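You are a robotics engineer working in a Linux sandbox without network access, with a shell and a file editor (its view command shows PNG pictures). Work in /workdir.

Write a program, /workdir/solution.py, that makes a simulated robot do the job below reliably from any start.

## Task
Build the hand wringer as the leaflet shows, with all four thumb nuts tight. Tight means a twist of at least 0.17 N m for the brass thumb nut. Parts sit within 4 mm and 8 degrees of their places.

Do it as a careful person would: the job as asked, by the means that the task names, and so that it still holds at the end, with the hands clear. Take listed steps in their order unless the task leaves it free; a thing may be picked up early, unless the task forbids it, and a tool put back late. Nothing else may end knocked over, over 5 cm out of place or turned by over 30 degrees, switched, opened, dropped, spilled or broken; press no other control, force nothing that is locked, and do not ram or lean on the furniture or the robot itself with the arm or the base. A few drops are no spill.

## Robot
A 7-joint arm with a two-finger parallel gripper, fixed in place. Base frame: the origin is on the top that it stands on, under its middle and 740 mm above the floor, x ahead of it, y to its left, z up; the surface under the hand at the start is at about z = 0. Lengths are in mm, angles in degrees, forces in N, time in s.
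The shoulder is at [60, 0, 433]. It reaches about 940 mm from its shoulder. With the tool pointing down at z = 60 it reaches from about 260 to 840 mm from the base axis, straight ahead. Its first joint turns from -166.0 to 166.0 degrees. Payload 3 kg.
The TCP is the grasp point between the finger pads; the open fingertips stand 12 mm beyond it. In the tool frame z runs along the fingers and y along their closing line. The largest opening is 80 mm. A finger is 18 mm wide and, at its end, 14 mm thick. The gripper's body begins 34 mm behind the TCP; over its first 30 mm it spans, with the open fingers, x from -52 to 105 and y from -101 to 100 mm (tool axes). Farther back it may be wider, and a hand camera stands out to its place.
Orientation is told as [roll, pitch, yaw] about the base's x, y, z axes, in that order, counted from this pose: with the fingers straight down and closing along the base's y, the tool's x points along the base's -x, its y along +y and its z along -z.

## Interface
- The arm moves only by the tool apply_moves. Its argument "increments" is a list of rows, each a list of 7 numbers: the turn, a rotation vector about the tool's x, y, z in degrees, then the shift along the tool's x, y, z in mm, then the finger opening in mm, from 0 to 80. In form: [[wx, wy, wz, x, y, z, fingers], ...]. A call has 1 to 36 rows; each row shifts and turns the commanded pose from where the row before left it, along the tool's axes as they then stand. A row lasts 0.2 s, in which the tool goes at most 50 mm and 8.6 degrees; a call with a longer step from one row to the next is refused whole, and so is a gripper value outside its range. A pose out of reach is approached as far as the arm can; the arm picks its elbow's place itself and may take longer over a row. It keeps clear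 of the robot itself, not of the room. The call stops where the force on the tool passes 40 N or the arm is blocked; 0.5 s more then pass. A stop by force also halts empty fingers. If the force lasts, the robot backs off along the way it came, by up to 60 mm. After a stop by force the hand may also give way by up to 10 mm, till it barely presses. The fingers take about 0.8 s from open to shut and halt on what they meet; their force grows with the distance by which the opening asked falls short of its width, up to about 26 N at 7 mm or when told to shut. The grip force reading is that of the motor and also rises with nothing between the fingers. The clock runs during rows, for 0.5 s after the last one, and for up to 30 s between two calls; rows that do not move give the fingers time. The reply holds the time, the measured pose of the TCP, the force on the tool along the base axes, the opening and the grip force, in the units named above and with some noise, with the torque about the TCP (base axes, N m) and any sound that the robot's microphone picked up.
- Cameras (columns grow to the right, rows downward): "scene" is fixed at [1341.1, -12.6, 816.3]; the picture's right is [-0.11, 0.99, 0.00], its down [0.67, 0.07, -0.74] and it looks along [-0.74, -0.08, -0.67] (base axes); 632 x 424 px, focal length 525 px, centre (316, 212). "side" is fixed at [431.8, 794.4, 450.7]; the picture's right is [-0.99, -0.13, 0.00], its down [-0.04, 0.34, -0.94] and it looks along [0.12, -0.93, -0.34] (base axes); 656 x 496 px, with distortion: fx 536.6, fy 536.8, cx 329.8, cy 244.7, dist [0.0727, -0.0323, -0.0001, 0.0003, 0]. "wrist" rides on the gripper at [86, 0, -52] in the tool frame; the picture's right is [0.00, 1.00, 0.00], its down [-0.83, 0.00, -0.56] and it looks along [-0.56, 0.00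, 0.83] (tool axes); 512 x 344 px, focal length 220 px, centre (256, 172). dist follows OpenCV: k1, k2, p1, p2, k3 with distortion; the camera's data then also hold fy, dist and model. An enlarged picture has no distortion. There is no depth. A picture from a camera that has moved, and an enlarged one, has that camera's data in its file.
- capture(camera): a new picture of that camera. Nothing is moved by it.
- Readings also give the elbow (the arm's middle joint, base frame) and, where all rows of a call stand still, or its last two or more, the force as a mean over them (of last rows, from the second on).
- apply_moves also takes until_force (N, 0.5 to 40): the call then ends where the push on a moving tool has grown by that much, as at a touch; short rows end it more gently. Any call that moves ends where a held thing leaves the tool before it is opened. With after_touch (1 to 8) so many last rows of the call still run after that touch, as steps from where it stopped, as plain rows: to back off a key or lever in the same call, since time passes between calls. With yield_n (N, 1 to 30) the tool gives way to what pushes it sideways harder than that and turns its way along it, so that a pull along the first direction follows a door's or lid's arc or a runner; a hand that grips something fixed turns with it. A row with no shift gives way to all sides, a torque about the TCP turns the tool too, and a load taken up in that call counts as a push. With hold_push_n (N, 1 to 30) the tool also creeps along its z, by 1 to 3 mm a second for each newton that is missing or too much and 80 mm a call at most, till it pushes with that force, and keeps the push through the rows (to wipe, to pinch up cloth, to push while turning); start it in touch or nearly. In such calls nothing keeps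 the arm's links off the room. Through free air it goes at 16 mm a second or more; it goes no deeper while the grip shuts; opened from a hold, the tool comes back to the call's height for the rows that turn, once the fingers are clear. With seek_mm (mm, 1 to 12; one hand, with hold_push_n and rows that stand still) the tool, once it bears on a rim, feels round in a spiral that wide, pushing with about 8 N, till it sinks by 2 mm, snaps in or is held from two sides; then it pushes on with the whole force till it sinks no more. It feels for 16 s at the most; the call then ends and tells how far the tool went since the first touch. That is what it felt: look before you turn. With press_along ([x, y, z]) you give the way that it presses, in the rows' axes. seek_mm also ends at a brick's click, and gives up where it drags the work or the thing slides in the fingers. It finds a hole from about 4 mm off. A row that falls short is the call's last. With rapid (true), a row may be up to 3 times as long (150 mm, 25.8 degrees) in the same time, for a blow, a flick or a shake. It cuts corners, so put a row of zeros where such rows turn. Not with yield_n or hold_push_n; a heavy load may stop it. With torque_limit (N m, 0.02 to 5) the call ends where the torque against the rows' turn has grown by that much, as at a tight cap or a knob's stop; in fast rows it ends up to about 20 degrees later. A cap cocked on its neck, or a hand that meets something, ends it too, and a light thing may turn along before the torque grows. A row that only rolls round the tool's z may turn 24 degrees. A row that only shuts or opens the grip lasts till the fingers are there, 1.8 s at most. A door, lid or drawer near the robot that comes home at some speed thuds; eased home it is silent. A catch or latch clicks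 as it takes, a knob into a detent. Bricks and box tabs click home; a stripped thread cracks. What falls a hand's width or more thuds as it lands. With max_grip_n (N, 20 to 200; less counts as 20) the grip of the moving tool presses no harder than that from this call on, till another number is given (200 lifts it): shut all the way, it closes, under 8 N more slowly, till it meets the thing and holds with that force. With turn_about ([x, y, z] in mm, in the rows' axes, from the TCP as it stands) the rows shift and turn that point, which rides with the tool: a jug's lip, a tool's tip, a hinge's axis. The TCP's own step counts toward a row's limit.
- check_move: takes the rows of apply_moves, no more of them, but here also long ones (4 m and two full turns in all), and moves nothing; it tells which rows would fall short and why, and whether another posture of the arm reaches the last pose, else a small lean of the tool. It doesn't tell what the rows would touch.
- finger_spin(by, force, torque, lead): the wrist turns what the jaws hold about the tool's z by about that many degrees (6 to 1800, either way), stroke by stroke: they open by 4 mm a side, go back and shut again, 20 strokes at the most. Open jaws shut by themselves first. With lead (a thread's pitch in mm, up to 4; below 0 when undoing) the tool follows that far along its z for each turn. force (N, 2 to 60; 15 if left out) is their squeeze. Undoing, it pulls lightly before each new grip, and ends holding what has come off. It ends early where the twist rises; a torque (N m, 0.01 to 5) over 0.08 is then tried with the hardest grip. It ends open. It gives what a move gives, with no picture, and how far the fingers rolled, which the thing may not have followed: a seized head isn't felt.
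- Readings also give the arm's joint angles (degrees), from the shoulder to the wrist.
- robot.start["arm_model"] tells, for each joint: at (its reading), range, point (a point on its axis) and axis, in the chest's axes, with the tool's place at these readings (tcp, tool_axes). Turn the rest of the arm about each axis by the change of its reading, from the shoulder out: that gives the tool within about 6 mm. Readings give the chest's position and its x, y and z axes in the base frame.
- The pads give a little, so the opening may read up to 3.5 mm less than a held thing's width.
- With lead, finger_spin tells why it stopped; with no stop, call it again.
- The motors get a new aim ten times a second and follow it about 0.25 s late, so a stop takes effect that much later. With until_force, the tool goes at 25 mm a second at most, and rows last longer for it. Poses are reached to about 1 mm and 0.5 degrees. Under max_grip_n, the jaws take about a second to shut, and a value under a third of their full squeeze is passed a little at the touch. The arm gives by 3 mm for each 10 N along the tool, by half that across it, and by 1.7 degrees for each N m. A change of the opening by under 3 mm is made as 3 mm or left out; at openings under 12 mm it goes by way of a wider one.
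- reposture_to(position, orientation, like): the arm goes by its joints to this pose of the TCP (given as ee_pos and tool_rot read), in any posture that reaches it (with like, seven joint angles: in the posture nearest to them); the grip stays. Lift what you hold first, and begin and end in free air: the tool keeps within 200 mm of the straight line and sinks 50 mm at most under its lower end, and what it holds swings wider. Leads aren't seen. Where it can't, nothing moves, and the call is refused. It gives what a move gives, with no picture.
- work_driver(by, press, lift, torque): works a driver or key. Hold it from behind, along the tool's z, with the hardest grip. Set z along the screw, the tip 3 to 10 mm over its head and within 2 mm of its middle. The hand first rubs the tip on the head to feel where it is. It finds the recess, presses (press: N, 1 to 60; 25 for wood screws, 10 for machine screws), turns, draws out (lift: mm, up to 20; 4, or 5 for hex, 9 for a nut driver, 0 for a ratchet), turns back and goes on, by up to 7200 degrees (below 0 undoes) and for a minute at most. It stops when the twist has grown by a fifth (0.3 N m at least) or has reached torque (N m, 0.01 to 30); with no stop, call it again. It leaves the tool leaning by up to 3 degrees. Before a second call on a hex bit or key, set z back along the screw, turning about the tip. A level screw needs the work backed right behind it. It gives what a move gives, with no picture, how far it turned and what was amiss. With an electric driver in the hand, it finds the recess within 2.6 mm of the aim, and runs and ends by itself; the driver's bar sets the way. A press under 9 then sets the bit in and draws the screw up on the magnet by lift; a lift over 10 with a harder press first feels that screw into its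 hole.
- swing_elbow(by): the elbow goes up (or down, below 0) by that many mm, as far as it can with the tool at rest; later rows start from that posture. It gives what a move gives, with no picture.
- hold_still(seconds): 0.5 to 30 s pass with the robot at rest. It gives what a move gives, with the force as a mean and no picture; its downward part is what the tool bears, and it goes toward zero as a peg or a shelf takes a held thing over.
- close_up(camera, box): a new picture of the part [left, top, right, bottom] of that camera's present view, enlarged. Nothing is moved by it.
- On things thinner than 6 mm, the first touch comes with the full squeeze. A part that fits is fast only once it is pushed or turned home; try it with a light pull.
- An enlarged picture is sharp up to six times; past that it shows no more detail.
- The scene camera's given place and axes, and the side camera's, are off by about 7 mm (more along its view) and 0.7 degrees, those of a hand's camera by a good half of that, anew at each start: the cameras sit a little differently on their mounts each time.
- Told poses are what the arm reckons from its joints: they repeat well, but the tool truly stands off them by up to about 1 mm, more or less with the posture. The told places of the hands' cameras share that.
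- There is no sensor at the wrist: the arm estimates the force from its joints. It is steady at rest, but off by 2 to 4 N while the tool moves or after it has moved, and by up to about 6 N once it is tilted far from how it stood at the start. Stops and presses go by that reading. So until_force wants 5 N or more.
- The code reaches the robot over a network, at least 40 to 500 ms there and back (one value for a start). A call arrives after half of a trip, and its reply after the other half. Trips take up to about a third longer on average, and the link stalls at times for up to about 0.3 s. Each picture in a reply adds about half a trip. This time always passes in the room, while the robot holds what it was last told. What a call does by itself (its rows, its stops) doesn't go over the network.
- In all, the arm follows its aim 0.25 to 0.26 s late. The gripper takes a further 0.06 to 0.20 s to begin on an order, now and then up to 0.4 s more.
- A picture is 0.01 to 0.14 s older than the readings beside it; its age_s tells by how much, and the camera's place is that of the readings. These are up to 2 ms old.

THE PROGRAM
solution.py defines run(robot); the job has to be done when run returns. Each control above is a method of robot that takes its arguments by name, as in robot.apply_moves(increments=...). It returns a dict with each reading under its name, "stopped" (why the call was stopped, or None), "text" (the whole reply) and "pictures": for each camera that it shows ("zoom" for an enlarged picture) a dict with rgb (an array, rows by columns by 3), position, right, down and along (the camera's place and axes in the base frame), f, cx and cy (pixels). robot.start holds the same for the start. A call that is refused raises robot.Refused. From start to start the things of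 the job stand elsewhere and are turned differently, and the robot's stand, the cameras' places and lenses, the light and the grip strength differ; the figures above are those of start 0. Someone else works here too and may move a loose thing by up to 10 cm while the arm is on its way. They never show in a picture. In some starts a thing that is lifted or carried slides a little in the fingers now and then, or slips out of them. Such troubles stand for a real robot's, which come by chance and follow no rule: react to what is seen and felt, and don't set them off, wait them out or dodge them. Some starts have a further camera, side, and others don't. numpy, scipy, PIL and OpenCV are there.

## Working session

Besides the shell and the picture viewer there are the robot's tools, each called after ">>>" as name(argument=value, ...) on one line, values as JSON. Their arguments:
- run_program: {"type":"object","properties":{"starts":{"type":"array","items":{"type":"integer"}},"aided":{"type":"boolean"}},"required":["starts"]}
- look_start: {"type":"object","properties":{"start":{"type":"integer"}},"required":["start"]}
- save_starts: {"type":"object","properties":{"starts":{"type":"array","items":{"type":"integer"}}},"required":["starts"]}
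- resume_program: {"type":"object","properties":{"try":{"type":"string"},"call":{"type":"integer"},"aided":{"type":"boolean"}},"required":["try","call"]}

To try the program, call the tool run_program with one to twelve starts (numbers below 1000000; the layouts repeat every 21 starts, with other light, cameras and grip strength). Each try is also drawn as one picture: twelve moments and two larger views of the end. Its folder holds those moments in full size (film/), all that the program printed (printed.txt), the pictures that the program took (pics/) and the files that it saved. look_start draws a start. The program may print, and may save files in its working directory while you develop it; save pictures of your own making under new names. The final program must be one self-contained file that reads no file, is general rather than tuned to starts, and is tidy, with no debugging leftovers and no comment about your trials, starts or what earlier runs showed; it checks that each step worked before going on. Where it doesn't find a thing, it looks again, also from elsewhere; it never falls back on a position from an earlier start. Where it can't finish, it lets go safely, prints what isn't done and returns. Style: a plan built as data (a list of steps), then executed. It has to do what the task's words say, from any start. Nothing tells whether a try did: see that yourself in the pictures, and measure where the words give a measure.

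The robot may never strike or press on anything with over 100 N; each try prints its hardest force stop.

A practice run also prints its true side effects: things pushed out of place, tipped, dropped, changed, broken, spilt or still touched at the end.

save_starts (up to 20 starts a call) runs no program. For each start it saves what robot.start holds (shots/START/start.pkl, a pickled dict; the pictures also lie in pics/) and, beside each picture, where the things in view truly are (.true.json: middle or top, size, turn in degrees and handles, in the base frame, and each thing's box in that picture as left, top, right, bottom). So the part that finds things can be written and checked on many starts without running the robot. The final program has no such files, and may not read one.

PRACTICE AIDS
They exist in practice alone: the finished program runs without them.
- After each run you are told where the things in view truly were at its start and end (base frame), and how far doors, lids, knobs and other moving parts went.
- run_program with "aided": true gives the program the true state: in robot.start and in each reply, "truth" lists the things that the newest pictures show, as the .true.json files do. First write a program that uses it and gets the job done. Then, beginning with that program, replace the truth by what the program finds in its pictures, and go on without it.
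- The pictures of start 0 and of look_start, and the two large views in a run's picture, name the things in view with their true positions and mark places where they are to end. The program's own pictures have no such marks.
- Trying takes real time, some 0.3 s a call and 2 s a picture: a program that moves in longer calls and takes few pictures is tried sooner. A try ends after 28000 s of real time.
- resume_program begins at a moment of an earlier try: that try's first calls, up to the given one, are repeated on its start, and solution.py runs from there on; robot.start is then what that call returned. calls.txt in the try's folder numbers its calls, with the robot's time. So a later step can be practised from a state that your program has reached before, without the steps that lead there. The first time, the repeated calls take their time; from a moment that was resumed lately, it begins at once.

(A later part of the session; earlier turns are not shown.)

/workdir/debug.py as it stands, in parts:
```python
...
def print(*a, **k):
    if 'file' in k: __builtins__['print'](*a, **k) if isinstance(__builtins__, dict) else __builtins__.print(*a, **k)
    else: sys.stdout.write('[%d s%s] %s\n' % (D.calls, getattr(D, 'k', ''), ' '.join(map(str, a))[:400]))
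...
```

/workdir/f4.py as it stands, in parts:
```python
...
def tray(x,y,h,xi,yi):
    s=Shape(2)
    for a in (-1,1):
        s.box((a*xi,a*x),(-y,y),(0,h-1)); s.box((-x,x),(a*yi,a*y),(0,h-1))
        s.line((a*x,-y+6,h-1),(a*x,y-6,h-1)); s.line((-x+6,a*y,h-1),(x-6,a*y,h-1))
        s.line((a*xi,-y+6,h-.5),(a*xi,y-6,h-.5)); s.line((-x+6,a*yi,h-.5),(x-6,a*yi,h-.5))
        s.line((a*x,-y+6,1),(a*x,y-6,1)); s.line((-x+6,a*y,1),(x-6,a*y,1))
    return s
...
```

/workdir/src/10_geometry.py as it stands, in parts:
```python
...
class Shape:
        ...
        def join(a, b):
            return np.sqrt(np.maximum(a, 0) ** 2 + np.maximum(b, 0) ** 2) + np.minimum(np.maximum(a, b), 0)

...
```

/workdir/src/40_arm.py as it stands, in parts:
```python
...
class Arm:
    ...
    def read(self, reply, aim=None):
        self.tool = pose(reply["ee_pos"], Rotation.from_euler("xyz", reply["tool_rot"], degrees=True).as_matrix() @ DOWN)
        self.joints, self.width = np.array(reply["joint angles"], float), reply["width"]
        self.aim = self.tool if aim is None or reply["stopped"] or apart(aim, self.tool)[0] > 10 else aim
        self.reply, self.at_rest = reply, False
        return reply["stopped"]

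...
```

```bash
cd /workdir && awk '/STEP 4 /,/STEP 5 /' runs/043_start13/trace.txt | sed 's/stopped in row/sir/; s/: the force on the tool changed by as much as was asked//' | cut -c1-170 | sed -n 14,75p
```

```text
[228] fit 80 top roller pic 71 score 0.89 at [ 729.19 -377.33   39.76] yaw 60.1 d [ 0.66 -1.07 -0.24] [ 0.    0.04 -0.11] 0.4s
[229]    apply_moves 5  t425 [ 755.2 -332.1  109.9] [-0.1 25.1 60. ] F [-1.4  0.6  1.1] w 47.7 g 0.0   
[230]    apply_moves 15 10.0 t429 [ 740.3 -358.4   45. ] [-0.1 25.1 60.1] F [-1.   1.4  1. ] w 47.7 g 0.1   
[231]    apply_moves 1  t431 [ 740.4 -358.4   45. ] [-0.1 25.2 60.1] F [-0.8  1.2  1. ] w 35.6 g 20.9   
[232]    apply_moves 7 25 t433 [ 740.  -358.4   74.3] [-0.1 25.  60.1] F [-0.6  0.3 -2.7] w 35.6 g 21.5   
[233]    apply_moves 10  t436 [ 740.  -356.8  215.6] [-0.1 25.  60.1] F [-1.6 -1.7 -3.7] w 35.6 g 21.0   
[234]    reposture_to 0  t439 [ 587.6 -285.4  214.4] [  0.1  24.7 -49.3] F [-0.3 -3.  -2.6] w 35.6 g 20.7   
[235]    apply_moves 3  t440 [ 587.7 -285.   187. ] [  0.1  24.7 -49.2] F [-0.4 -0.9 -2. ] w 35.6 g 20.5   
[237] fit 81 top roller pic 72 score 0.63 at [ 573.73 -268.5   181.63] yaw -48.8 d [ 0.28 -0.44 -0.63] [ 0.05 -0.76  0.45] 0.1s
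[237] fit 82 top roller pic 72 score 0.70 at [ 578.46 -273.89  181.4 ] yaw -49.0 d [ 7.45 -0.37 -0.89] [-0.08 -2.51  0.23] 0.3s
[238] fit 83 frame pic 73 score 0.73 at [ 573.83 -268.3    -0.06] yaw 130.8 d [-0.39 -0.25 -0.06] [-0.04 -0.03  0.07] 0.5s
[239]    apply_moves 1  t444 [ 588.4 -284.9  184.6] [  0.4  27.  -49.4] F [-1.4 -2.6 -1.8] w 35.6 g 21.4   
[240]    apply_moves 7 10.0 t446 [ 589.  -285.1  150.6] [  0.4  26.9 -49.4] F [ 0.  -1.2 -1.4] w 35.6 g 21.1   
[242] fit 84 top roller pic 74 score 0.72 at [ 574.91 -268.11  145.82] yaw -49.3 d [ 0.15 -0.06 -0.37] [-0.04 -0.46 -0.11] 0.1s
[242] fit 85 top roller pic 74 score 0.73 at [ 575.27 -268.53  145.19] yaw -49.3 d [ 0.7  -0.06 -0.99] [-0.03 -0.45 -0.09] 0.3s
[243] fit 86 frame pic 75 score 0.63 at [ 573.82 -268.37    0.18] yaw 130.7 d [-0.04  0.05  0.18] [-0.02 -0.   -0.07] 0.7s
[244]    apply_moves 1  t450 [ 588.7 -284.9  146.8] [  0.   27.3 -49.5] F [-1.5 -0.6 -1.2] w 35.6 g 21.1   
[245]    apply_moves 9 12 t452 [ 588.8 -285.1  137.4] [  0.   27.2 -49.5] F [-1.4 -2.7 -1.1] w 35.6 g 21.5   
[246]    apply_moves 13 12 t456 [ 588.9 -286.    94.1] [  0.   27.4 -49.4] F [-2.5 -1.4 -1.7] w 35.6 g 20.7 sir 13  
[247]    apply_moves 2 12 t458 [ 588.6 -285.6   91.1] [  0.   27.8 -49.3] F [-2.3 -2.5  0.5] w 35.6 g 21.1 sir 2  
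[248]    apply_moves 2 12 t459 [ 588.4 -285.5   91. ] [  0.3  27.5 -49.2] F [-4.9 -3.2  8.9] w 35.6 g 21.1   
[249]    apply_moves 5  t476 [ 587.5 -285.    89.8] [  1.6  25.7 -49.2] F [-5.6  1.1 11.4] w 35.8 g 20.9   
[250]    apply_moves 1 12 t477 [ 587.7 -285.2   89.8] [  1.6  25.7 -49.2] F [-8.2  2.9 19.8] w 35.6 g 20.2   
[250] SETBACK the top roller doesn't go into its seat
[251]    apply_moves 6 15 t479 [ 586.7 -285.2  110.8] [  1.5  25.3 -48.9] F [ 0.4 -1.1 -3.7] w 35.6 g 20.7   
[252]    apply_moves 7  t481 [ 584.8 -284.7  210.3] [  1.5  25.4 -48.5] F [ 0.  -1.8 -3.4] w 35.6 g 21.0   
[253]    reposture_to 0  t482 [ 588.1 -285.3  188.2] [  0.3  25.1 -49. ] F [-0.2 -1.4 -3. ] w 35.6 g 20.9   
[255] fit 87 top roller pic 76 score 0.45 at [ 573.59 -268.5   182.47] yaw -48.3 d [ 0.2  -0.38 -0.42] [ 0.12 -0.4   0.6 ] 0.1s
[255] fit 88 top roller pic 76 score 0.72 at [ 575.57 -270.3   178.67] yaw -48.9 d [ 2.71 -0.07 -4.31] [-0.03 -2.13 -0.05] 0.3s
[256] fit 89 frame pic 77 score 0.70 at [ 573.88 -268.33    0.08] yaw 130.7 d [-0.02 -0.07  0.08] [-0.03 -0.02  0.03] 0.8s
[257]    apply_moves 2  t486 [ 589.1 -285.9  184. ] [  0.2  30.1 -49.5] F [-1.7 -2.9 -4.7] w 35.6 g 20.9   
[258]    apply_moves 7 10.0 t488 [ 589.3 -285.5  150. ] [  0.1  30.1 -49.5] F [-0.2 -1.2 -1.6] w 35.6 g 20.7   
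[260] fit 90 top roller pic 78 score 0.68 at [ 574.6  -267.81  145.33] yaw -49.2 d [ 0.39 -0.03 -0.89] [-0.02 -0.89 -0.08] 0.2s
[260] fit 91 top roller pic 78 score 0.75 at [ 573.05 -266.01  143.18] yaw -49.2 d [-1.99 -0.02 -3.05] [-0.01 -0.15 -0.06] 0.3s
[261] fit 92 frame pic 79 score 0.64 at [ 573.62 -268.39    0.34] yaw 130.7 d [0.12 0.23 0.34] [-0.02 -0.01 -0.02] 0.6s
[262]    apply_moves 1  t492 [ 589.3 -286.4  146.7] [  0.1  30.1 -49.5] F [-0.6 -1.3  0. ] w 35.6 g 21.0   
[263]    apply_moves 9 12 t494 [ 588.8 -286.4  136.7] [  0.1  30.1 -49.5] F [-0.4  0.1 -0.7] w 35.6 g 21.1   
[264]    apply_moves 13 12 t496 [ 589.2 -285.9  131.9] [ -0.1  30.4 -49.4] F [-1.6 -1.3 -0.7] w 35.6 g 20.8 sir 3  
[265]    apply_moves 12 12 t497 [ 588.9 -286.   129.2] [  0.   30.3 -49.4] F [-1.4 -2.3 -1.5] w 35.6 g 20.6 sir 3  
[266]    apply_moves 11 12 t498 [ 588.8 -286.   128.7] [  0.   30.3 -49.5] F [-1.6 -1.5 -1.2] w 35.6 g 21.2 sir 2  
[267]    apply_moves 5  t503 [ 588.3 -285.9   89.9] [  0.4  31.7 -49.5] F [ 0.  -1.4  0.1] w 35.6 g 20.9 sir 5: it sank and bears again, or is held from two sides  
[268]    apply_moves 1 12 t504 [ 588.4 -286.    89.9] [  0.4  31.7 -49.4] F [-2.   0.5  7.7] w 35.6 g 21.0   
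[268] SETBACK the top roller doesn't go into its seat
[269]    apply_moves 6 15 t506 [ 588.3 -286.3  115. ] [  0.4  31.7 -49.5] F [-2.3 -0.8 -1.2] w 35.6 g 20.4   
[269] SETBACK there is no free way for the arm
[270]    apply_moves 6 15 t508 [ 588.  -286.1  140.3] [  0.3  31.7 -49.5] F [ 0.7 -2.3 -2.6] w 35.6 g 20.3   
[270] SETBACK there is no free way for the arm
[271]    apply_moves 6 15 t510 [ 587.8 -285.8  165.5] [  0.3  31.8 -49.5] F [ 1.1 -2.7 -3.4] w 35.6 g 20.6   
[271] SETBACK there is no free way for the arm
[272]    apply_moves 6 15 t512 [ 587.  -285.7  190.6] [  0.3  31.8 -49.5] F [ 0.4 -1.7 -2.9] w 35.6 g 20.7   
[272] SETBACK there is no free way for the arm
[272] SETBACK there is no free way for the arm
[273]    apply_moves 6 15 t514 [ 586.1 -285.3  216.6] [  0.4  31.7 -49.5] F [ 1.1 -3.5 -3. ] w 35.6 g 20.7   
[273] SETBACK there is no free way for the arm
[274]    apply_moves 6 15 t516 [ 585.3 -285.2  242.1] [  0.4  31.7 -49.5] F [-0.6 -2.  -3.1] w 35.6 g 21.4   
[274] SETBACK there is no free way for the arm
[275]    apply_moves 6 15 t518 [ 584.1 -285.3  267.4] [  0.4  31.7 -49.5] F [-0.7 -1.5 -3. ] w 35.6 g 21.2   
[275] SETBACK there is no free way for the arm
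[276]    apply_moves 6 15 t520 [ 584.  -284.5  292.4] [  0.4  31.7 -49.5] F [-0.2 -0.9 -4. ] w 35.6 g 20.8   
[276] SETBACK there is no free way for the arm
[277]    apply_moves 6 15 t522 [ 583.4 -284.4  317.6] [  0.4  31.8 -49.5] F [-0.2 -3.  -3.4] w 35.6 g 21.0   
[277] SETBACK there is no free way for the arm
```

```bash
cd /workdir && awk '/STEP 3 /,/STEP 4 /' runs/043_start15/trace.txt | sed 's/stopped in row/sir/; s/: the force on the tool changed by as much as was asked//' | cut -c1-170 | tail -82
```

```text
[212]    apply_moves 1  t370 [ 768.5 -382.7   44. ] [   6.2   12.1 -138.6] F [ 0.  -0.2 -0.2] w 35.7 g 38.6   
[213]    apply_moves 7 25 t372 [ 768.  -382.2   74.2] [   6.1   12.  -138.6] F [ 0.4 -0.5 -6.5] w 35.7 g 39.1   
[214]    apply_moves 10  t375 [ 768.1 -382.3  215.1] [   6.1   12.  -138.5] F [ 0.9  0.4 -6.1] w 35.7 g 38.7   
[215]    reposture_to 0  t382 [ 543.1 -220.2  290.1] [  6.2  11.9 136.5] F [ 1.7  1.4 -5.4] w 35.7 g 39.1   
[216]    apply_moves 8  t384 [ 542.9 -220.6  204.3] [  6.2  11.8 137. ] F [ 0.4  0.8 -5.1] w 35.7 g 38.5   
[218] fit 75 crank roller pic 63 score 0.51 at [ 567.67 -243.66  200.27] yaw 136.6 d [ 0.08 -0.65 -0.34] [ 0.06 -0.31  0.79] 0.1s
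[218] fit 76 crank roller pic 63 score 0.76 at [ 568.86 -246.57  195.95] yaw 135.6 d [-2.8   0.61 -4.65] [ 0.03 -3.04 -0.25] 0.8s
[219] fit 77 frame pic 64 score 0.75 at [ 566.89 -244.39   -0.17] yaw 135.7 d [-0.42  0.37 -0.17] [-0.    0.01  0.06] 1.4s
[220]    apply_moves 2  t387 [ 543.9 -220.5  204.6] [  5.8  15.2 137.4] F [ 1.4  0.4 -4.4] w 35.7 g 38.8   
[221]    apply_moves 11 10.0 t390 [ 544.1 -220.5  152.4] [  6.3  15.3 137.5] F [ 2.   0.5 -5.2] w 35.7 g 39.0   
[223] fit 78 crank roller pic 65 score 0.61 at [ 568.27 -244.54  145.66] yaw 136.1 d [ 0.3  -0.04 -0.98] [ 0.03 -1.09  0.15] 0.2s
[223] fit 79 crank roller pic 65 score 0.81 at [ 568.32 -245.11  143.92] yaw 135.6 d [-0.12  0.32 -2.72] [ 0.01 -3.24 -0.31] 0.3s
[224] fit 80 frame pic 66 score 0.74 at [ 566.72 -244.13   -0.18] yaw 135.7 d [ 0.3  -0.06 -0.18] [-0.01  0.03 -0.04] 0.8s
[225]    apply_moves 2  t394 [ 543.5 -220.2  148.7] [  6.5  18.3 137.5] F [ 1.9  0.6 -5.2] w 35.7 g 39.1   
[226]    apply_moves 9 12 t396 [ 543.8 -220.5  140.2] [  6.2  18.6 137.4] F [ 0.8  1.8 -5. ] w 35.7 g 39.1   
[227]    apply_moves 22 12 t400 [ 542.7 -221.8   70.9] [  6.   17.8 137.4] F [  2.9 -13.6   6.8] w 35.7 g 39.4 sir 20  
[228]    apply_moves 5 12 t401 [ 542.7 -221.7   71.3] [  6.2  17.8 137.5] F [ 3.3 -2.8 -1.3] w 35.7 g 38.6 sir 1  
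[229]    apply_moves 5  t404 [ 543.5 -225.5   63.1] [  5.   16.2 137. ] F [ 1.2  2.1 -6.3] w 35.7 g 38.9 sir 5: the force on the tool passed its limit at 54 N (the readin
[230]    apply_moves 3 12 t405 [ 543.9 -226.2   57.3] [  5.2  16.4 137. ] F [ 4.3 -9.1 -7.8] w 35.7 g 38.8 sir 3  
[231]    apply_moves 2 12 t406 [ 543.7 -226.7   56.1] [  5.2  16.5 136.9] F [ 2.5 -0.2 -6.6] w 35.7 g 39.0 sir 2  
[231] SETBACK the crank roller doesn't go into its seat
[232]    apply_moves 5 15 t408 [ 543.6 -224.8   81.2] [  5.   16.9 137.1] F [-1.4 -1.4 -7.1] w 35.7 g 39.2   
[233]    apply_moves 9  t411 [ 544.1 -222.2  215.1] [  5.   16.8 137.3] F [ 1.4  0.3 -6.7] w 35.7 g 39.3   
[234]    reposture_to 0  t412 [ 542.8 -220.6  204. ] [  6.  12. 137.] F [ 0.2  0.6 -4.9] w 35.7 g 39.7   
[236] fit 81 crank roller pic 67 score 0.60 at [ 565.98 -244.58  193.75] yaw 134.5 d [ 0.15  0.73 -0.21] [-0.06  0.   -0.73] 0.1s
[236] fit 82 crank roller pic 67 score 0.77 at [ 567.06 -245.4   189.72] yaw 134.8 d [-1.64  0.55 -4.06] [-0.01 -1.46 -0.41] 0.3s
[237] fit 83 frame pic 68 score 0.73 at [ 567.16 -247.66   -0.46] yaw 135.5 d [-2.78  2.22 -0.46] [ 0.01 -0.   -0.16] 0.5s
[238]    apply_moves 3  t415 [ 543.8 -222.7  206.5] [  6.1  20.2 137.7] F [ 0.8  1.4 -5.7] w 35.7 g 38.5   
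[239]    apply_moves 11 10.0 t418 [ 544.8 -222.8  154.9] [  6.2  20.2 137.7] F [ 0.2  0.5 -5.6] w 35.7 g 38.8   
[241] fit 84 crank roller pic 69 score 0.77 at [ 568.93 -247.53  146.04] yaw 135.4 d [-0.03  0.02  0.05] [ 0.    0.   -0.01] 0.1s
[241] fit 85 crank roller pic 69 score 0.78 at [ 570.11 -248.67  146.29] yaw 135.4 d [-1.67  0.    0.31] [ 0.02 -0.31 -0.03] 0.1s
[242] fit 86 frame pic 70 score 0.72 at [ 567.05 -247.65   -0.13] yaw 135.5 d [ 0.08  0.07 -0.13] [ 0.03  0.02 -0.06] 0.5s
[243]    apply_moves 1  t421 [ 544.4 -223.3  151.3] [  6.2  20.2 137.7] F [-0.3  1.1 -5.6] w 35.7 g 39.0   
[244]    apply_moves 9 12 t423 [ 544.7 -223.7  142.5] [  6.2  20.2 137.7] F [ 1.   0.4 -5.8] w 35.7 g 39.1   
[245]    apply_moves 22 12 t424 [ 544.4 -224.   136.1] [  6.1  20.6 137.3] F [-0.4  0.2 -4.8] w 35.7 g 38.9 sir 4  
[246]    apply_moves 21 12 t428 [ 543.  -223.7   88. ] [  6.   20.5 137.3] F [ 0.4 -0.7 -6.4] w 35.7 g 39.1 sir 14  
[247]    apply_moves 9 12 t430 [ 544.2 -224.5   81.3] [  6.3  20.3 137.3] F [-0.7 -1.5 -4.6] w 35.7 g 39.3 sir 4  
[248]    apply_moves 7 12 t431 [ 543.8 -224.3   76.8] [  6.5  19.9 137.6] F [ 1.3 -3.3 -4.3] w 35.7 g 39.4 sir 4  
[249]    apply_moves 6 12 t432 [ 543.5 -224.1   76. ] [  6.4  19.7 137.5] F [ 1.5 -1.7 -1.6] w 35.7 g 39.6 sir 3  
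[250]    apply_moves 5  t434 [ 542.1 -225.2   74.3] [  5.6  19.4 137.2] F [ 0.4 -0.2 -3.6] w 35.4 g 39.0 sir 5: the force on the tool passed its limit at 64 N (the readin
[251]    apply_moves 5 12 t435 [ 541.9 -225.5   70.8] [  4.8  18.7 136.8] F [-0.4  3.6 -0.7] w 35.7 g 38.7 sir 3  
[252]    apply_moves 4 12 t436 [ 542.  -226.    68.9] [  5.1  18.6 136.9] F [ 6.5 -1.4 -4.5] w 35.4 g 38.7 sir 1  
[253]    apply_moves 4 12 t437 [ 541.4 -227.    69.2] [  5.3  18.9 136.9] F [  4.6 -17.    4.7] w 35.7 g 38.8 sir 2  
[253] SETBACK the crank roller doesn't go into its seat
[254]    apply_moves 6 15 t439 [ 541.2 -225.2   91.3] [  6.3  19.9 137.5] F [-1.   0.1 -5.6] w 35.7 g 39.3   
[255]    apply_moves 9  t441 [ 542.4 -218.7  214.5] [  7.3  20.7 138.4] F [ 0.1  0.6 -5.8] w 35.4 g 38.8   
[256]    reposture_to 0  t447 [ 767.6 -382.6  290. ] [   6.7   20.3 -137.3] F [-0.8  0.3 -5.3] w 35.4 g 38.8   
[257]    apply_moves 18  t452 [ 767.4 -382.8   79.5] [   6.4   20.6 -137.5] F [-0.7  0.4 -5.7] w 35.4 g 38.6   
[258]    apply_moves 11 7 t454 [ 767.3 -383.1   52.1] [   6.2   20.2 -137.7] F [-1.4  0.8 -3.6] w 35.4 g 38.5 sir 11  
[259]    apply_moves 2 7 t456 [ 767.  -382.7   51.1] [   6.3   20.3 -137.5] F [-0.5  0.9 -5.3] w 35.4 g 39.0 sir 2  
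[260]    apply_moves 1  t457 [ 768.  -382.9   51.9] [   6.3   20.3 -137.5] F [-0.6 -0.4 -0.7] w 40.5 g 0.1   
[261]    apply_moves 5 15 t459 [ 762.3 -386.7   71.4] [   6.3   20.3 -137.5] F [ 0.2  0.6 -1. ] w 40.5 g 0.2   
[262]    apply_moves 7  t461 [ 729.5 -401.8  165.3] [   6.3   20.3 -137.5] F [ 0.5 -0.2 -0.8] w 40.5 g 0.0   
[263]    apply_moves 1  t470 [ 729.9 -401.7  165.5] [   6.3   20.3 -137.5] F [ 0.2  0.  -0.6] w 48.6 g 0.0   
[264]    reposture_to 0  t472 [ 741.2 -389.4  160.3] [   6.    11.9 -138.5] F [ 0.9 -0.4 -0.8] w 48.6 g 0.1   
[266] fit 87 crank roller pic 71 score 0.82 at [ 795.11 -362.82   39.5 ] yaw -139.8 d [-0.09  1.32 -0.5 ] [-0.    0.05  0.14] 0.4s
[267]    apply_moves 5  t475 [ 753.4 -387.7  114.2] [   6.    12.  -138.4] F [ 0.4 -0.1 -1.1] w 48.6 g 0.0   
[268]    apply_moves 15 10.0 t478 [ 769.4 -383.6   43.7] [   5.9   12.  -138.4] F [ 0.3  0.3 -1.4] w 48.6 g 0.2   
[269]    apply_moves 1  t480 [ 769.4 -383.7   43.7] [   6.    12.  -138.4] F [ 0.1  0.6 -1.4] w 35.7 g 39.4   
[270]    apply_moves 7 25 t482 [ 769.1 -383.8   74.1] [   6.    11.9 -138.5] F [ 1.1  0.4 -4.2] w 35.7 g 39.2   
[271]    apply_moves 10  t485 [ 769.8 -382.9  215.3] [   5.9   11.9 -138.5] F [-0.7  1.  -5.8] w 35.7 g 39.1   
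[272]    reposture_to 0  t492 [ 543.5 -223.5  290.1] [  6.3  11.8 136.7] F [ 1.5  0.7 -7.1] w 35.7 g 38.9   
[273]    apply_moves 8  t494 [ 544.3 -224.   204.5] [  6.3  11.8 136.7] F [ 0.4  1.2 -5.1] w 35.7 g 39.7   
[275] fit 88 crank roller pic 72 score 0.58 at [ 567.72 -247.41  199.29] yaw 135.2 d [ 0.44  0.23 -1.55] [-0.   -1.37 -0.21] 0.0s
[275] fit 89 crank roller pic 72 score 0.76 at [ 569.99 -249.94  197.32] yaw 135.5 d [-2.95  0.45 -3.51] [ 0.03 -0.58  0.06] 0.2s
[276] fit 90 frame pic 73 score 0.73 at [ 564.84 -248.27   -0.37] yaw 136.0 d [ 1.14  1.99 -0.37] [0.01 0.01 0.55] 0.3s
[277]    apply_moves 1  t497 [ 541.5 -224.5  203.6] [  6.2  12.8 137.2] F [ 0.9  0.5 -5.4] w 35.7 g 39.3   
[278]    apply_moves 11 10.0 t500 [ 541.4 -224.5  151.8] [  6.2  12.8 137.2] F [ 0.8  0.4 -4.1] w 35.7 g 39.1   
[280] fit 91 crank roller pic 74 score 0.80 at [ 565.57 -248.39  145.96] yaw 136.0 d [-0.04  0.05  0.13] [ 0.01  0.07 -0.  ] 0.1s
[280] fit 92 crank roller pic 74 score 0.79 at [ 567.14 -249.91  146.01] yaw 136.0 d [-2.22  0.06  0.18] [ 0.02  0.15 -0.01] 0.1s
[281] fit 93 frame pic 75 score 0.75 at [ 564.85 -248.53   -0.01] yaw 136.1 d [-0.19  0.18 -0.01] [0.   0.04 0.06] 0.5s
[282]    apply_moves 1  t503 [ 541.1 -224.7  148.4] [  6.2  12.8 137.2] F [ 0.6  0.9 -4.1] w 35.7 g 39.4   
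[283]    apply_moves 9 12 t505 [ 541.1 -224.6  138.8] [  6.2  12.8 137.2] F [ 0.9  1.2 -5.3] w 35.7 g 38.5   
[284]    apply_moves 22 12 t510 [ 540.7 -225.    52.8] [  6.2  13.2 137.1] F [-0.6 -1.1 -2.8] w 35.7 g 39.2   
[285]    apply_moves 1  t512 [ 540.7 -225.1   52.9] [  5.8  12.8 137.1] F [ 1.2  0.8 -1.1] w 40.5 g 0.0   
[286]    apply_moves 6 15 t513 [ 539.9 -225.3   77.9] [  5.8  12.8 137.1] F [ 0.2  1.2 -0.4] w 40.5 g 0.1   
[287]    apply_moves 9  t516 [ 539.2 -225.3  200.8] [  5.8  12.8 137.1] F [ 0.6  1.3 -0.3] w 40.5 g 0.0   
[288]    reposture_to 0  t517 [ 559.8 -250.9  310.4] [  0.   20.1 124.4] F [ 0.7 -0.1 -0.2] w 40.5 g 0.1   
[290] fit 94 frame pic 76 score 0.69 at [ 565.19 -248.66   -0.22] yaw 136.1 d [-0.34 -0.14 -0.22] [-0.04  0.    0.05] 0.6s
[291] fit 95 crank roller pic 77 score 0.80 at [ 565.03 -248.23   46.26] yaw 136.1 d [ 0.41 -0.23 -3.51] [-0.  -0.3 -0. ] 0.5s
[291] inspect crank roller [0.8  0.55 0.3 ]
[291] STEP 4 top roller at (0, 0) real 755
```

```bash
cd /workdir && cat > tr.sh <<'EOF'
#!/bin/bash
# tr.sh RUN STEP
awk "/STEP $2 /,/STEP $(($2+1)) /" /workdir/runs/$1/trace.txt | sed 's/stopped in row/sir/; s/: the force on the tool changed by as much as was asked//; s/   apply_moves/am/; s/   reposture_to 0/rp/; s/  */ /g; s/\[ /[/g' | cut -c1-150
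EOF
chmod +x tr.sh; ./tr.sh 043_start3 0 | awk -F'[][]' '$2>=98' | head -95
```

```text
[98] am 1 t186 [569.3 310.9 28.5] [0. 19.8 -10. ] F [0.1 -0.8 1.6] w 55.4 g 28.4 
[99] am 6 25 t188 [569. 311. 57.9] [-0.1 19.8 -10. ] F [0.2 0.2 -0.8] w 55.4 g 29.2 
[100] am 11 t191 [569.4 310.7 214.5] [-0.1 19.8 -10. ] F [0. -1. 1.] w 55.4 g 28.6 
[101] rp t193 [472. 165.1 215.1] [0.1 20. -4.3] F [-0.2 -0.4 1.2] w 55.4 g 28.6 
[102] am 3 t194 [472.4 164.9 183.5] [0.1 20. -4.4] F [0.6 -0.9 1. ] w 55.4 g 28.4 
[103] am 6 t197 [478.4 239.8 183. ] [0.1 20. -4.3] F [0.1 -1.9 1.1] w 55.4 g 28.5 
[105] fit 36 drip tray pic 34 score 0.57 at [478.27 240.22 164.87] yaw -4.3 d [0.38 0.56 0.51] [0.18 0.44 0.04] 0.1s
[105] fit 37 drip tray pic 34 score 0.67 at [478.46 240.01 166.46] yaw -4.5 d [0.59 0.38 2.09] [0.23 -0.73 -0.12] 0.3s
[106] fit 38 frame pic 35 score 0.74 at [472.3 164.85 -0.16] yaw 175.6 d [0.31 -0.04 -0.16] [-0.02 0.01 -0.02] 1.0s
[107] am 8 t203 [471.8 164.7 178.2] [-0.3 20.5 -4.5] F [0.8 0.5 0.6] w 55.4 g 29.0 
[108] am 29 10.0 t209 [471.5 164.5 35.3] [-0.4 20.6 -4.5] F [0.6 0.2 1.7] w 55.4 g 28.5 
[110] fit 39 drip tray pic 36 score 0.64 at [471.47 164.78 19.21] yaw -4.5 d [0.02 0.05 -0.06] [-0.08 0.1 0.01] 0.3s
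[110] fit 40 drip tray pic 36 score 0.64 at [471.47 164.79 19.07] yaw -4.4 d [0.02 0.06 -0.2 ] [-0.13 0.25 0.03] 0.7s
[111] fit 41 frame pic 37 score 0.78 at [472.47 164.48 0.12] yaw 175.6 d [-0.19 0.36 0.12] [-0.04 -0. -0.01] 1.0s
[112] am 1 t214 [471.6 164.2 32.2] [-0.3 20.5 -4.5] F [1.2 -0.1 0.7] w 55.4 g 29.4 
[113] am 8 12 t216 [472.2 163.8 30. ] [0. 20.4 -4.4] F [0.7 -0.3 0.8] w 55.4 g 28.9 sir 8 
[114] am 4 12 t218 [472.1 164.1 30. ] [0. 20.2 -4.4] F [-0.1 -1.5 9.3] w 55.4 g 29.4 
[115] am 5 t223 [472.7 163.2 30. ] [0. 20.8 -4.8] F [0.2 0.2 2. ] w 55.4 g 28.9 sir 5: it sank and bears again, or is held from two sides 
[116] am 1 12 t225 [472.8 163.3 30. ] [0. 20.8 -4.8] F [-0.3 0.1 1.8] w 55.4 g 28.9 sir 1 
[116] SETBACK the drip tray doesn't go into its seat
[117] am 6 15 t227 [472.4 163.4 54.8] [0. 20.8 -4.8] F [0. -1.2 -0.6] w 55.4 g 29.3 
[118] am 11 t230 [473. 162.8 214.7] [0. 20.8 -4.8] F [-1.1 0. -0.1] w 55.4 g 29.3 
[119] rp t231 [472.2 164.7 183.6] [0. 20.3 -4.3] F [0.6 -0.2 1.6] w 55.4 g 28.5 
[120] am 6 t233 [478.1 240.2 182.9] [-0.1 20.3 -4.4] F [-0.8 -0.9 -0.1] w 55.4 g 29.4 
[122] fit 42 drip tray pic 38 score 0.68 at [478.04 240.57 166.12] yaw -4.3 d [-0.07 0.06 -0.03] [-0.03 -0.05 0.06] 0.1s
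[122] fit 43 drip tray pic 38 score 0.69 at [478.03 240.51 166.43] yaw -4.4 d [-0.07 -0. 0.28] [-0.06 -0.37 0. ] 0.3s
[123] fit 44 frame pic 39 score 0.74 at [472.29 164.88 -0.05] yaw 175.6 d [0.2 -0.38 -0.05] [-0.03 0.02 -0. ] 0.9s
[124] am 8 t239 [471.6 165.2 178.9] [0. 20.3 -4.3] F [0.1 1.1 0.1] w 55.4 g 29.2 
[125] am 29 10.0 t246 [471.3 165. 36.1] [-0.1 20.3 -4.4] F [0.1 0.2 1.4] w 55.4 g 29.2 
[127] fit 45 drip tray pic 40 score 0.69 at [471.37 165.57 19.39] yaw -4.4 d [0.09 -0.02 -0.03] [-0.07 0.11 -0.06] 0.3s
[127] fit 46 drip tray pic 40 score 0.70 at [471.38 165.58 19.25] yaw -4.4 d [0.1 -0. -0.17] [-0.11 0.29 -0.04] 0.8s
[128] fit 47 frame pic 41 score 0.79 at [472.33 164.4 -0.03] yaw 175.6 d [-0.07 0.47 -0.03] [-0.04 0.01 0.01] 1.3s
[129] am 1 t250 [471. 163.6 32.4] [-0.1 20.3 -4.4] F [-0.3 0.6 1.7] w 55.4 g 29.4 
[130] am 8 12 t253 [471.8 163.5 30.1] [0. 20.3 -4.4] F [-1.1 -1. 3.1] w 55.4 g 29.0 sir 8 
[131] am 4 12 t255 [472.2 164.6 30. ] [0. 20.6 -4.3] F [-0.9 -0.9 1.8] w 55.4 g 28.6 sir 4 
[132] am 5 t260 [473.2 163.4 30.1] [0. 20.7 -5. ] F [-0.4 -0.2 1.8] w 55.4 g 29.2 sir 5: it sank and bears again, or is held from two sides 
[133] am 1 12 t262 [473.2 163.4 30.1] [0. 20.7 -5.1] F [-0.4 -0.6 1.5] w 55.4 g 29.3 sir 1 
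[133] SETBACK the drip tray doesn't go into its seat
[134] am 6 15 t264 [472.8 163.4 55.4] [0. 20.8 -5.1] F [-0.2 -1.1 -0.4] w 55.4 g 29.0 
[135] am 11 t267 [472.7 163.3 215.4] [0.1 20.8 -5.1] F [0.5 -0.4 0.8] w 55.4 g 28.8 
[136] rp t269 [569. 310.4 214.8] [-0.1 20.6 -9.9] F [0.2 0.4 1.2] w 55.4 g 28.8 
[137] am 14 t273 [569.1 310.6 55.8] [-0.1 20.6 -9.9] F [-0.8 -0.5 2. ] w 55.4 g 29.5 
[138] am 11 7 t276 [569.5 310.2 28.5] [0. 20.2 -9.9] F [0.5 -0.5 2.4] w 55.4 g 28.9 sir 11 
[139] am 2 7 t278 [569.8 310.4 28.5] [0. 20.4 -9.9] F [0.4 -1.2 1.4] w 55.4 g 29.2 sir 2 
[140] am 1 t279 [569.3 310.3 28.4] [0. 20.4 -9.9] F [0.6 -1.2 1.4] w 61.4 g 0.1 
[141] am 4 15 t281 [576. 308.5 46.6] [0. 20.4 -9.9] F [0.7 -0.3 -0.1] w 61.4 g 0.0 
[142] am 7 t283 [610.4 302.1 140. ] [0. 20.4 -9.9] F [0.8 0.2 0.8] w 61.4 g 0.0 
[143] am 1 t285 [610.2 302.2 139.6] [0. 20.4 -9.9] F [0.9 0.1 0.8] w 68.4 g 0.0 
[144] rp t289 [528.7 317.8 141.8] [-0.1 20.1 170.4] F [0. -1.1 0. ] w 68.4 g 0.0 
[146] fit 48 drip tray pic 42 score 0.90 at [570.36 311.29 10.39] yaw -10.1 d [0.98 0.67 0.39] [0. -0.01 -0.14] 0.6s
[147] am 5 t293 [546.1 315.3 96.9] [-0.1 20. 169.8] F [0. 0. 0.6] w 68.4 g 0.1 
[148] am 15 10.0 t297 [570.1 311.4 28.8] [-0.1 20. 169.8] F [-0.5 -0.4 0.2] w 68.4 g 0.0 
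[149] am 1 t298 [570. 311.4 28.7] [-0.1 20. 169.8] F [-0.3 -0.2 0.4] w 55.4 g 29.6 
[150] am 6 25 t301 [569.7 311.1 58.3] [-0.1 20. 169.8] F [-0.3 -1.6 -1.5] w 55.4 g 29.0 
[151] am 11 t304 [569. 311.1 215.7] [-0.2 20. 169.8] F [0.4 0.2 -0.4] w 55.4 g 29.1 
[152] rp t308 [472.1 164. 214.6] [-0.2 20.3 -4.3] F [0.2 -1.3 0.2] w 55.4 g 29.0 
[153] am 3 t309 [472.3 164.6 183.8] [0.1 20. -4.4] F [-1.2 0.1 0.7] w 55.4 g 29.1 
[154] am 6 t311 [478.4 239.9 183.9] [0. 20. -4.4] F [0.4 -1.6 2.3] w 55.4 g 28.9 
[156] fit 49 drip tray pic 43 score 0.65 at [478.16 240.71 165.45] yaw 175.8 d [-0.41 -0.69 0.4 ] [-0.26 -0.51 0.21] 0.1s
[156] fit 50 drip tray pic 43 score 0.75 at [478.36 240.41 167.22] yaw 175.6 d [-0.63 -0.41 2.18] [-0.31 0.84 -0.03] 0.3s
[157] fit 51 frame pic 44 score 0.73 at [472.42 165.03 -0.05] yaw 175.5 d [-0.04 -0.63 -0.05] [-0.03 0.01 -0.01] 1.1s
[158] am 8 t317 [472.3 164. 178.9] [-0.3 20.6 -4.5] F [0.5 0.7 0.7] w 55.4 g 29.3 
[159] am 29 10.0 t324 [472.1 164.6 39.3] [-0.3 20.6 -4.5] F [0.4 -0.1 0.3] w 55.4 g 28.5 
[161] fit 52 drip tray pic 45 score 0.74 at [471.64 165.16 22.52] yaw 175.6 d [-0.04 -0.08 -0.07] [0.05 -0.12 0.02] 0.1s
[161] fit 53 drip tray pic 45 score 0.74 at [471.64 165.18 22.33] yaw 175.6 d [-0.04 -0.1 -0.26] [0.08 -0.33 0.04] 0.4s
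[162] fit 54 frame pic 46 score 0.76 at [472.33 164.69 0. ] yaw 175.6 d [0.06 0.35 0. ] [-0.04 0. 0.02] 1.0s
[163] am 1 t328 [471.5 163.4 35.5] [-0.3 20.6 -4.5] F [-0.1 -0.3 0.1] w 55.4 g 29.4 
[164] am 8 12 t331 [472.2 163.4 30.2] [-0.2 20.6 -4.4] F [-1.5 -1.4 3.4] w 55.4 g 29.5 
[165] am 5 t348 [473.2 163.7 29.7] [0. 19.9 -5.6] F [0.2 1.2 10.2] w 55.4 g 29.2 
[166] am 1 12 t350 [473. 163.8 29.8] [0. 19.9 -5.6] F [1.2 1.9 1.4] w 55.4 g 29.1 sir 1 
[166] SETBACK the drip tray doesn't go into its seat
[167] am 5 15 t351 [472.2 162.8 54.1] [0. 19.9 -6. ] F [-0.1 -0.1 -0.6] w 55.4 g 29.5 
[168] am 11 t355 [472.1 161.7 215.4] [0.2 20.3 -6.3] F [0.5 1.2 1.4] w 55.4 g 28.8 
[169] rp t356 [472.6 164.7 183.4] [0.1 19.8 -4.5] F [-0.6 -0.1 1.2] w 55.4 g 28.3 
[170] am 6 t358 [478.7 239.6 183. ] [0.1 19.9 -4.5] F [-0.9 -0.3 1.4] w 55.4 g 29.1 
[172] fit 55 drip tray pic 47 score 0.73 at [478.6 240. 166.11] yaw 175.5 d [-0.02 -0.04 0.08] [0. -0.49 -0.04] 0.3s
[172] fit 56 drip tray pic 47 score 0.74 at [478.59 240.39 164.58] yaw 175.8 d [0.04 -0.42 -1.45] [-0.05 -2.17 0.31] 0.6s
[173] fit 57 frame pic 48 score 0.74 at [472.3 164.82 -0.37] yaw 175.6 d [0.04 -0.13 -0.37] [-0.02 0.01 0.02] 2.0s
[174] am 8 t364 [472.1 164.8 177.4] [-0.3 20. -4.6] F [0.6 0.4 1.9] w 55.4 g 28.1 
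[175] am 29 10.0 t370 [472.1 163.7 35.9] [-0.4 19.9 -4.6] F [-0.2 1. 0.8] w 55.4 g 28.2 
[177] fit 58 drip tray pic 49 score 0.71 at [472.1 164.33 18.62] yaw 175.5 d [0.01 0.04 -0.06] [0.08 -0.26 -0.04] 0.1s
[177] fit 59 drip tray pic 49 score 0.71 at [472.1 164.36 18.35] yaw 175.5 d [0.01 0.01 -0.32] [0.12 -0.57 -0.01] 0.5s
[178] fit 60 frame pic 50 score 0.81 at [472.41 164.57 -0.28] yaw 175.6 d [-0.12 0.25 -0.28] [-0.04 0.02 -0. ] 0.3s
[179] am 1 t375 [472.5 163.4 31.9] [-0.4 19.9 -4.6] F [-0.2 1.1 1.2] w 55.4 g 28.8 
[180] am 7 12 t377 [473. 163.8 29.9] [0. 19.9 -4.3] F [0. 1.2 3.3] w 55.4 g 29.0 sir 6 
[181] am 4 12 t379 [472.8 163.7 29.9] [0. 19.8 -4.3] F [-0.7 -0.7 10.3] w 55.4 g 28.3 
[182] am 5 t396 [472.9 163.9 30. ] [0.1 20.1 -5.9] F [2.5 5.2 5.1] w 55.6 g 29.2 
[183] am 1 12 t397 [472.6 163.9 30.3] [0.2 20.1 -6.1] F [1.3 3.3 2.1] w 55.4 g 28.6 sir 1 
[183] SETBACK the drip tray doesn't go into its seat
[184] am 5 15 t399 [472.2 160.6 55.2] [0.2 20.1 -7.6] F [-0.2 -0.1 -1.1] w 55.4 g 29.0 
[185] am 11 t402 [471.1 157.4 214.8] [-0.1 20.1 -9.3] F [0. 0.6 -0.2] w 55.4 g 28.9 
[186] rp t406 [570.9 312.2 215.5] [0. 20.1 169.8] F [-0.2 -1.8 0. ] w 55.4 g 28.7 
[187] am 14 t410 [570. 312. 56.6] [-0.5 20.1 170.1] F [-0.2 -1.4 -0.4] w 55.4 g 28.7 
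[188] am 11 7 t413 [570.1 312.6 28.8] [-0.2 20. 170.1] F [0.1 0.2 -1.2] w 55.4 g 29.6 sir 11 
[189] am 2 7 t414 [570.3 312.5 28.8] [-0.2 20. 170.1] F [0.6 -0.5 -0.3] w 55.4 g 29.2 sir 2 
```

```bash
cd /workdir && ./tr.sh 043_start3 0 | awk -F'[][]' '$2>=190' | head -45; for r in runs/043_* runs/036_*; do n=$(basename $r); echo -n "$n: "; ./tr.sh $n 0 | python3 -c "
import sys,re
L=sys.stdin.read().split('\n'); out=[]; held=False
for l in L:
    m=re.match(r'\[(\d+)\] am (\d+) .*?t\d+ \[(\S+) (\S+) (\S+?) ?\].* w (\S+) g (\S+)',l)
    if m:
        z=float(m[5]); w=float(m[6]); g=float(m[7])
        if g>10 and not held and 54<w<57: held=True; out.append('G%.1f'%z); dz=[]
        elif g<5 and held: held=False; out.append('R%.1f'%z)
    m=re.match(r'.*fit \d+ drip tray.*score (\S+) .* d \[(\S+) (\S+) (\S+?) ?\]',l)
    if m and held: out.append('(%s %.1f)'%(m[1][1:],float(m[4])))
    if 'SETBACK' in l: out.append('!')
    if 'inspect' in l: out.append(l.split('] ',1)[1][-22:])
print(' '.join(out)[:230])"; done
```

```text
[190] am 1 t416 [570.3 312.5 28.7] [-0.2 20. 170.1] F [1.5 -1.2 0.4] w 60.5 g 0.0 
[191] am 4 15 t418 [563.3 313.3 47. ] [-0.2 20. 170.2] F [0.7 -0.6 -1.2] w 60.5 g 0.1 
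[192] am 7 t420 [529.8 318.7 141. ] [-0.2 20. 170.1] F [1. -0.5 -1.5] w 60.5 g 0.1 
[193] am 1 t422 [529.7 318.7 140.5] [-0.2 20. 170.1] F [1.1 -0.4 -1.5] w 68.5 g 0.0 
[194] rp t426 [605.4 304.6 145.8] [-0.2 9.8 -10.1] F [1.1 -0.8 0.7] w 68.5 g 0.0 
[196] fit 61 drip tray pic 51 score 0.90 at [569.8 313.45 10.6 ] yaw -9.2 d [-0.93 2.03 0.6 ] [0. 0.01 0.83] 0.5s
[197] am 5 t430 [596.9 309. 99.1] [-0.2 9.8 -9.5] F [0.3 0.5 0.4] w 68.5 g 0.0 
[198] am 15 10.0 t434 [584.5 311.2 28.2] [-0.2 9.8 -9.5] F [0.8 0.5 0.9] w 68.5 g 0.0 
[199] am 1 t436 [584.2 311.1 27.8] [-0.3 9.8 -9.5] F [0.9 0.1 1.1] w 55.4 g 28.9 
[200] am 6 25 t438 [584. 310.8 57.2] [-0.3 9.8 -9.5] F [-0.1 0.1 -0.3] w 55.4 g 29.1 
[201] am 11 t441 [584.6 310.1 215.8] [-0.2 9.8 -9.5] F [0.7 0.1 -1. ] w 55.4 g 28.8 
[202] rp t443 [487.5 163.1 215.2] [0. 10.2 -4.4] F [0.4 -0.7 -0.1] w 55.4 g 29.3 
[203] am 3 t445 [487.4 163.2 182.2] [0. 10.2 -4.4] F [0.8 -0.2 -0.6] w 55.4 g 29.1 
[204] am 5 t446 [493. 238.1 182.7] [0. 10.2 -4.4] F [0.4 -1.5 0.5] w 55.4 g 29.5 
[206] fit 62 drip tray pic 52 score 0.59 at [477.56 240.22 165.46] yaw -4.0 d [-0.39 0.49 0.89] [0.2 0.48 0.37] 0.1s
[206] fit 63 drip tray pic 52 score 0.61 at [471.73 240.63 166.02] yaw -3.9 d [-6.24 0.46 1.42] [0.25 0.04 0.39] 0.1s
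[207] fit 64 frame pic 53 score 0.76 at [472.69 164.87 -0.24] yaw 175.5 d [-0.26 -0.33 -0.24] [-0.01 0. -0.08] 0.6s
[208] am 8 t452 [487. 162.9 179.4] [0. 9.7 -4.9] F [-0.6 0.5 -0.6] w 55.4 g 29.1 
[209] am 29 10.0 t459 [486.6 162.8 38.2] [-0.1 9.6 -4.9] F [0.4 0.8 0.8] w 55.4 g 28.7 
[211] fit 65 drip tray pic 54 score 0.55 at [472.28 164.68 20.93] yaw -4.4 d [-0.2 0.08 0.66] [-0.02 -0.04 0.07] 0.1s
[211] fit 66 drip tray pic 54 score 0.61 at [471.48 164.68 21.45] yaw -4.4 d [-1. 0.02 1.18] [-0.14 -0.53 0.02] 0.7s
[212] fit 67 frame pic 55 score 0.71 at [472.67 164.41 0.07] yaw 175.6 d [-0.01 0.47 0.07] [-0.05 -0.01 0.06] 1.0s
[213] am 1 t463 [486.5 162.3 33.8] [0. 10.1 -4.9] F [0.2 0.3 0.7] w 55.4 g 28.7 
[214] am 8 12 t465 [486.7 162. 29. ] [0. 10.1 -4.8] F [-2.4 -0.8 9.8] w 55.4 g 28.8 
[215] am 1 t467 [486.6 161.8 29. ] [0. 10.1 -4.8] F [0.1 -0.7 0.6] w 60.5 g 0.1 
[216] am 6 15 t469 [486.2 162.2 52.8] [0. 10.1 -4.8] F [-0.1 0.1 0.1] w 60.5 g 0.2 
[217] am 10 t472 [485.3 161.6 199.4] [0. 10.1 -4.8] F [1. -0.2 0.7] w 60.5 g 0.1 
[218] rp t474 [476.3 165.3 177.2] [-0.1 20.1 -8.3] F [0.4 1.2 1. ] w 60.5 g 0.1 
[220] fit 68 frame pic 56 score 0.75 at [472.79 164.68 0.31] yaw 175.6 d [-0.1 -0.29 0.31] [-0.05 0.02 -0.01] 0.9s
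[221] fit 69 drip tray pic 57 score 0.91 at [472.14 164.37 11.24] yaw -4.5 d [-0.62 -0.35 -3.07] [-0.05 0.49 -0.04] 0.2s
[221] inspect drip tray [0.91 0.52 0.49]
[221] STEP 1 lower block at (-112, 0) real 624
043_start1: G18.8 (.66 0.2) (.69 1.2) (.64 0.2) (.68 0.7) R29.8  tray [0.86 0.47 0.35]
043_start12: G19.2 (.67 0.3) (.60 -3.2) (.71 0.3) (.73 0.9) R30.3  tray [0.91 0.55 0.21]
043_start13: ! G19.6 (.49 0.2) (.60 1.4) (.53 -0.2) (.58 1.4) R30.3  tray [0.87 0.72 0.69]
043_start15: G19.1 R28.8 G28.9 (.78 0.4) (.78 1.4) (.72 0.3) (.75 0.9) R29.2  tray [0.89 0.65 0.55]
043_start17: G19.5 R29.2 G29.1 (.59 0.3) (.61 1.5) (.59 0.2) (.59 0.8) R30.8 p tray [0.88 0.4 0.38]
043_start20: G18.9 (.52 0.4) (.59 1.6) (.51 0.6) (.52 1.1) R29.4 p tray [0.87 0.1 0.7 ]
043_start3: G19.4 R29.5 G28.5 (.57 0.5) (.67 2.1) (.64 -0.1) (.64 -0.2) ! (.68 -0.0) (.69 0.3) (.69 -0.0) (.70 -0.2) ! R28.4 G28.7 (.65 0.4) (.75 2.2) (.74 -0.1) (.74 -0.3) ! (.73 0.1) (.74 -1.4) (.71 -0.1) (.71 -0.3) ! R28.7 G27.8 (.59 0.9) 
043_start34: G19.1 (.60 0.2) (.60 1.3) (.58 0.1) (.63 1.2) R30.0 p tray [0.91 0.4 0.31]
043_start5: G19.4 R29.1 G28.8 (.59 -0.6) (.80 -4.5) (.55 -0.5) (.62 -3.9) R32.8  tray [0.91 0.21 1.02]
043_start6: G19.5 R33.2 G28.9 R184.1 ! G35.0 (.43 -0.0) (.49 -1.0) (.33 -0.3) (.47 -1.8) R30.3  tray [0.53 3.04 0.57]
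043_start8: G19.0 (.67 0.1) (.65 -3.8) (.69 -0.1) (.72 -0.2) ! (.67 0.2) (.71 -0.2) R41.0 ! p tray [0.9 2.34 2.14]
043_start9: G18.5 (.52 0.3) (.60 2.7) (.50 0.9) (.57 1.9) R29.0  tray [0.85 0.86 0.64]
036_start10: G19.4 R29.3 G28.4 (.66 0.4) (.68 1.3) (.64 0.5) (.64 1.2) R30.7  at (0, 0) [2.69 1.35]
036_start11: G19.1 (.65 0.5) (.70 1.6) (.61 0.6) (.63 1.2) R29.5  at (0, 0) [0.84 0.5 ]
036_start12: 
036_start14: G19.2 (.67 0.3) (.74 2.1) (.77 -0.1) (.76 -0.3) R29.8  at (0, 0) [0.65 0.56]
036_start15: G19.3 R27.1 G28.7 (.76 0.3) (.78 1.2) (.68 0.3) (.70 1.0) R29.2 y at (0, 0) [1.2 0.56]
036_start16: G19.1 (.64 0.5) (.70 1.5) (.64 0.5) (.66 0.9) R29.6  at (0, 0) [0.65 0.49]
036_start17: G19.5 R29.3 G28.8 (.64 0.5) (.68 1.7) (.61 0.3) (.65 1.1) R29.5  at (0, 0) [1.06 0.43]
036_start18: G19.7 R29.6 G29.1 (.68 0.4) (.76 1.7) (.75 0.1) (.76 0.1) R29.9  at (0, 0) [1.02 0.9 ]
036_start20: G18.9 (.42 0.4) (.52 1.6) (.43 0.1) (.44 0.4) R29.3  at (0, 0) [1.07 0.51]
036_start7: G19.6 (.60 0.2) (.59 0.5) (.48 0.5) (.51 1.2) R30.4  at (0, 0) [0.48 0.52]
036_start8: G18.8 R149.8 ! G19.3 (.60 0.5) (.69 2.4) (.71 0.9) (.75 1.7) R29.0  at (0, 0) [0.71 1.03]
036_start9: G19.0 (.53 0.3) (.64 2.8) (.37 0.6) (.60 1.9) R28.6  at (0, 0) [0.34 0.92]
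```

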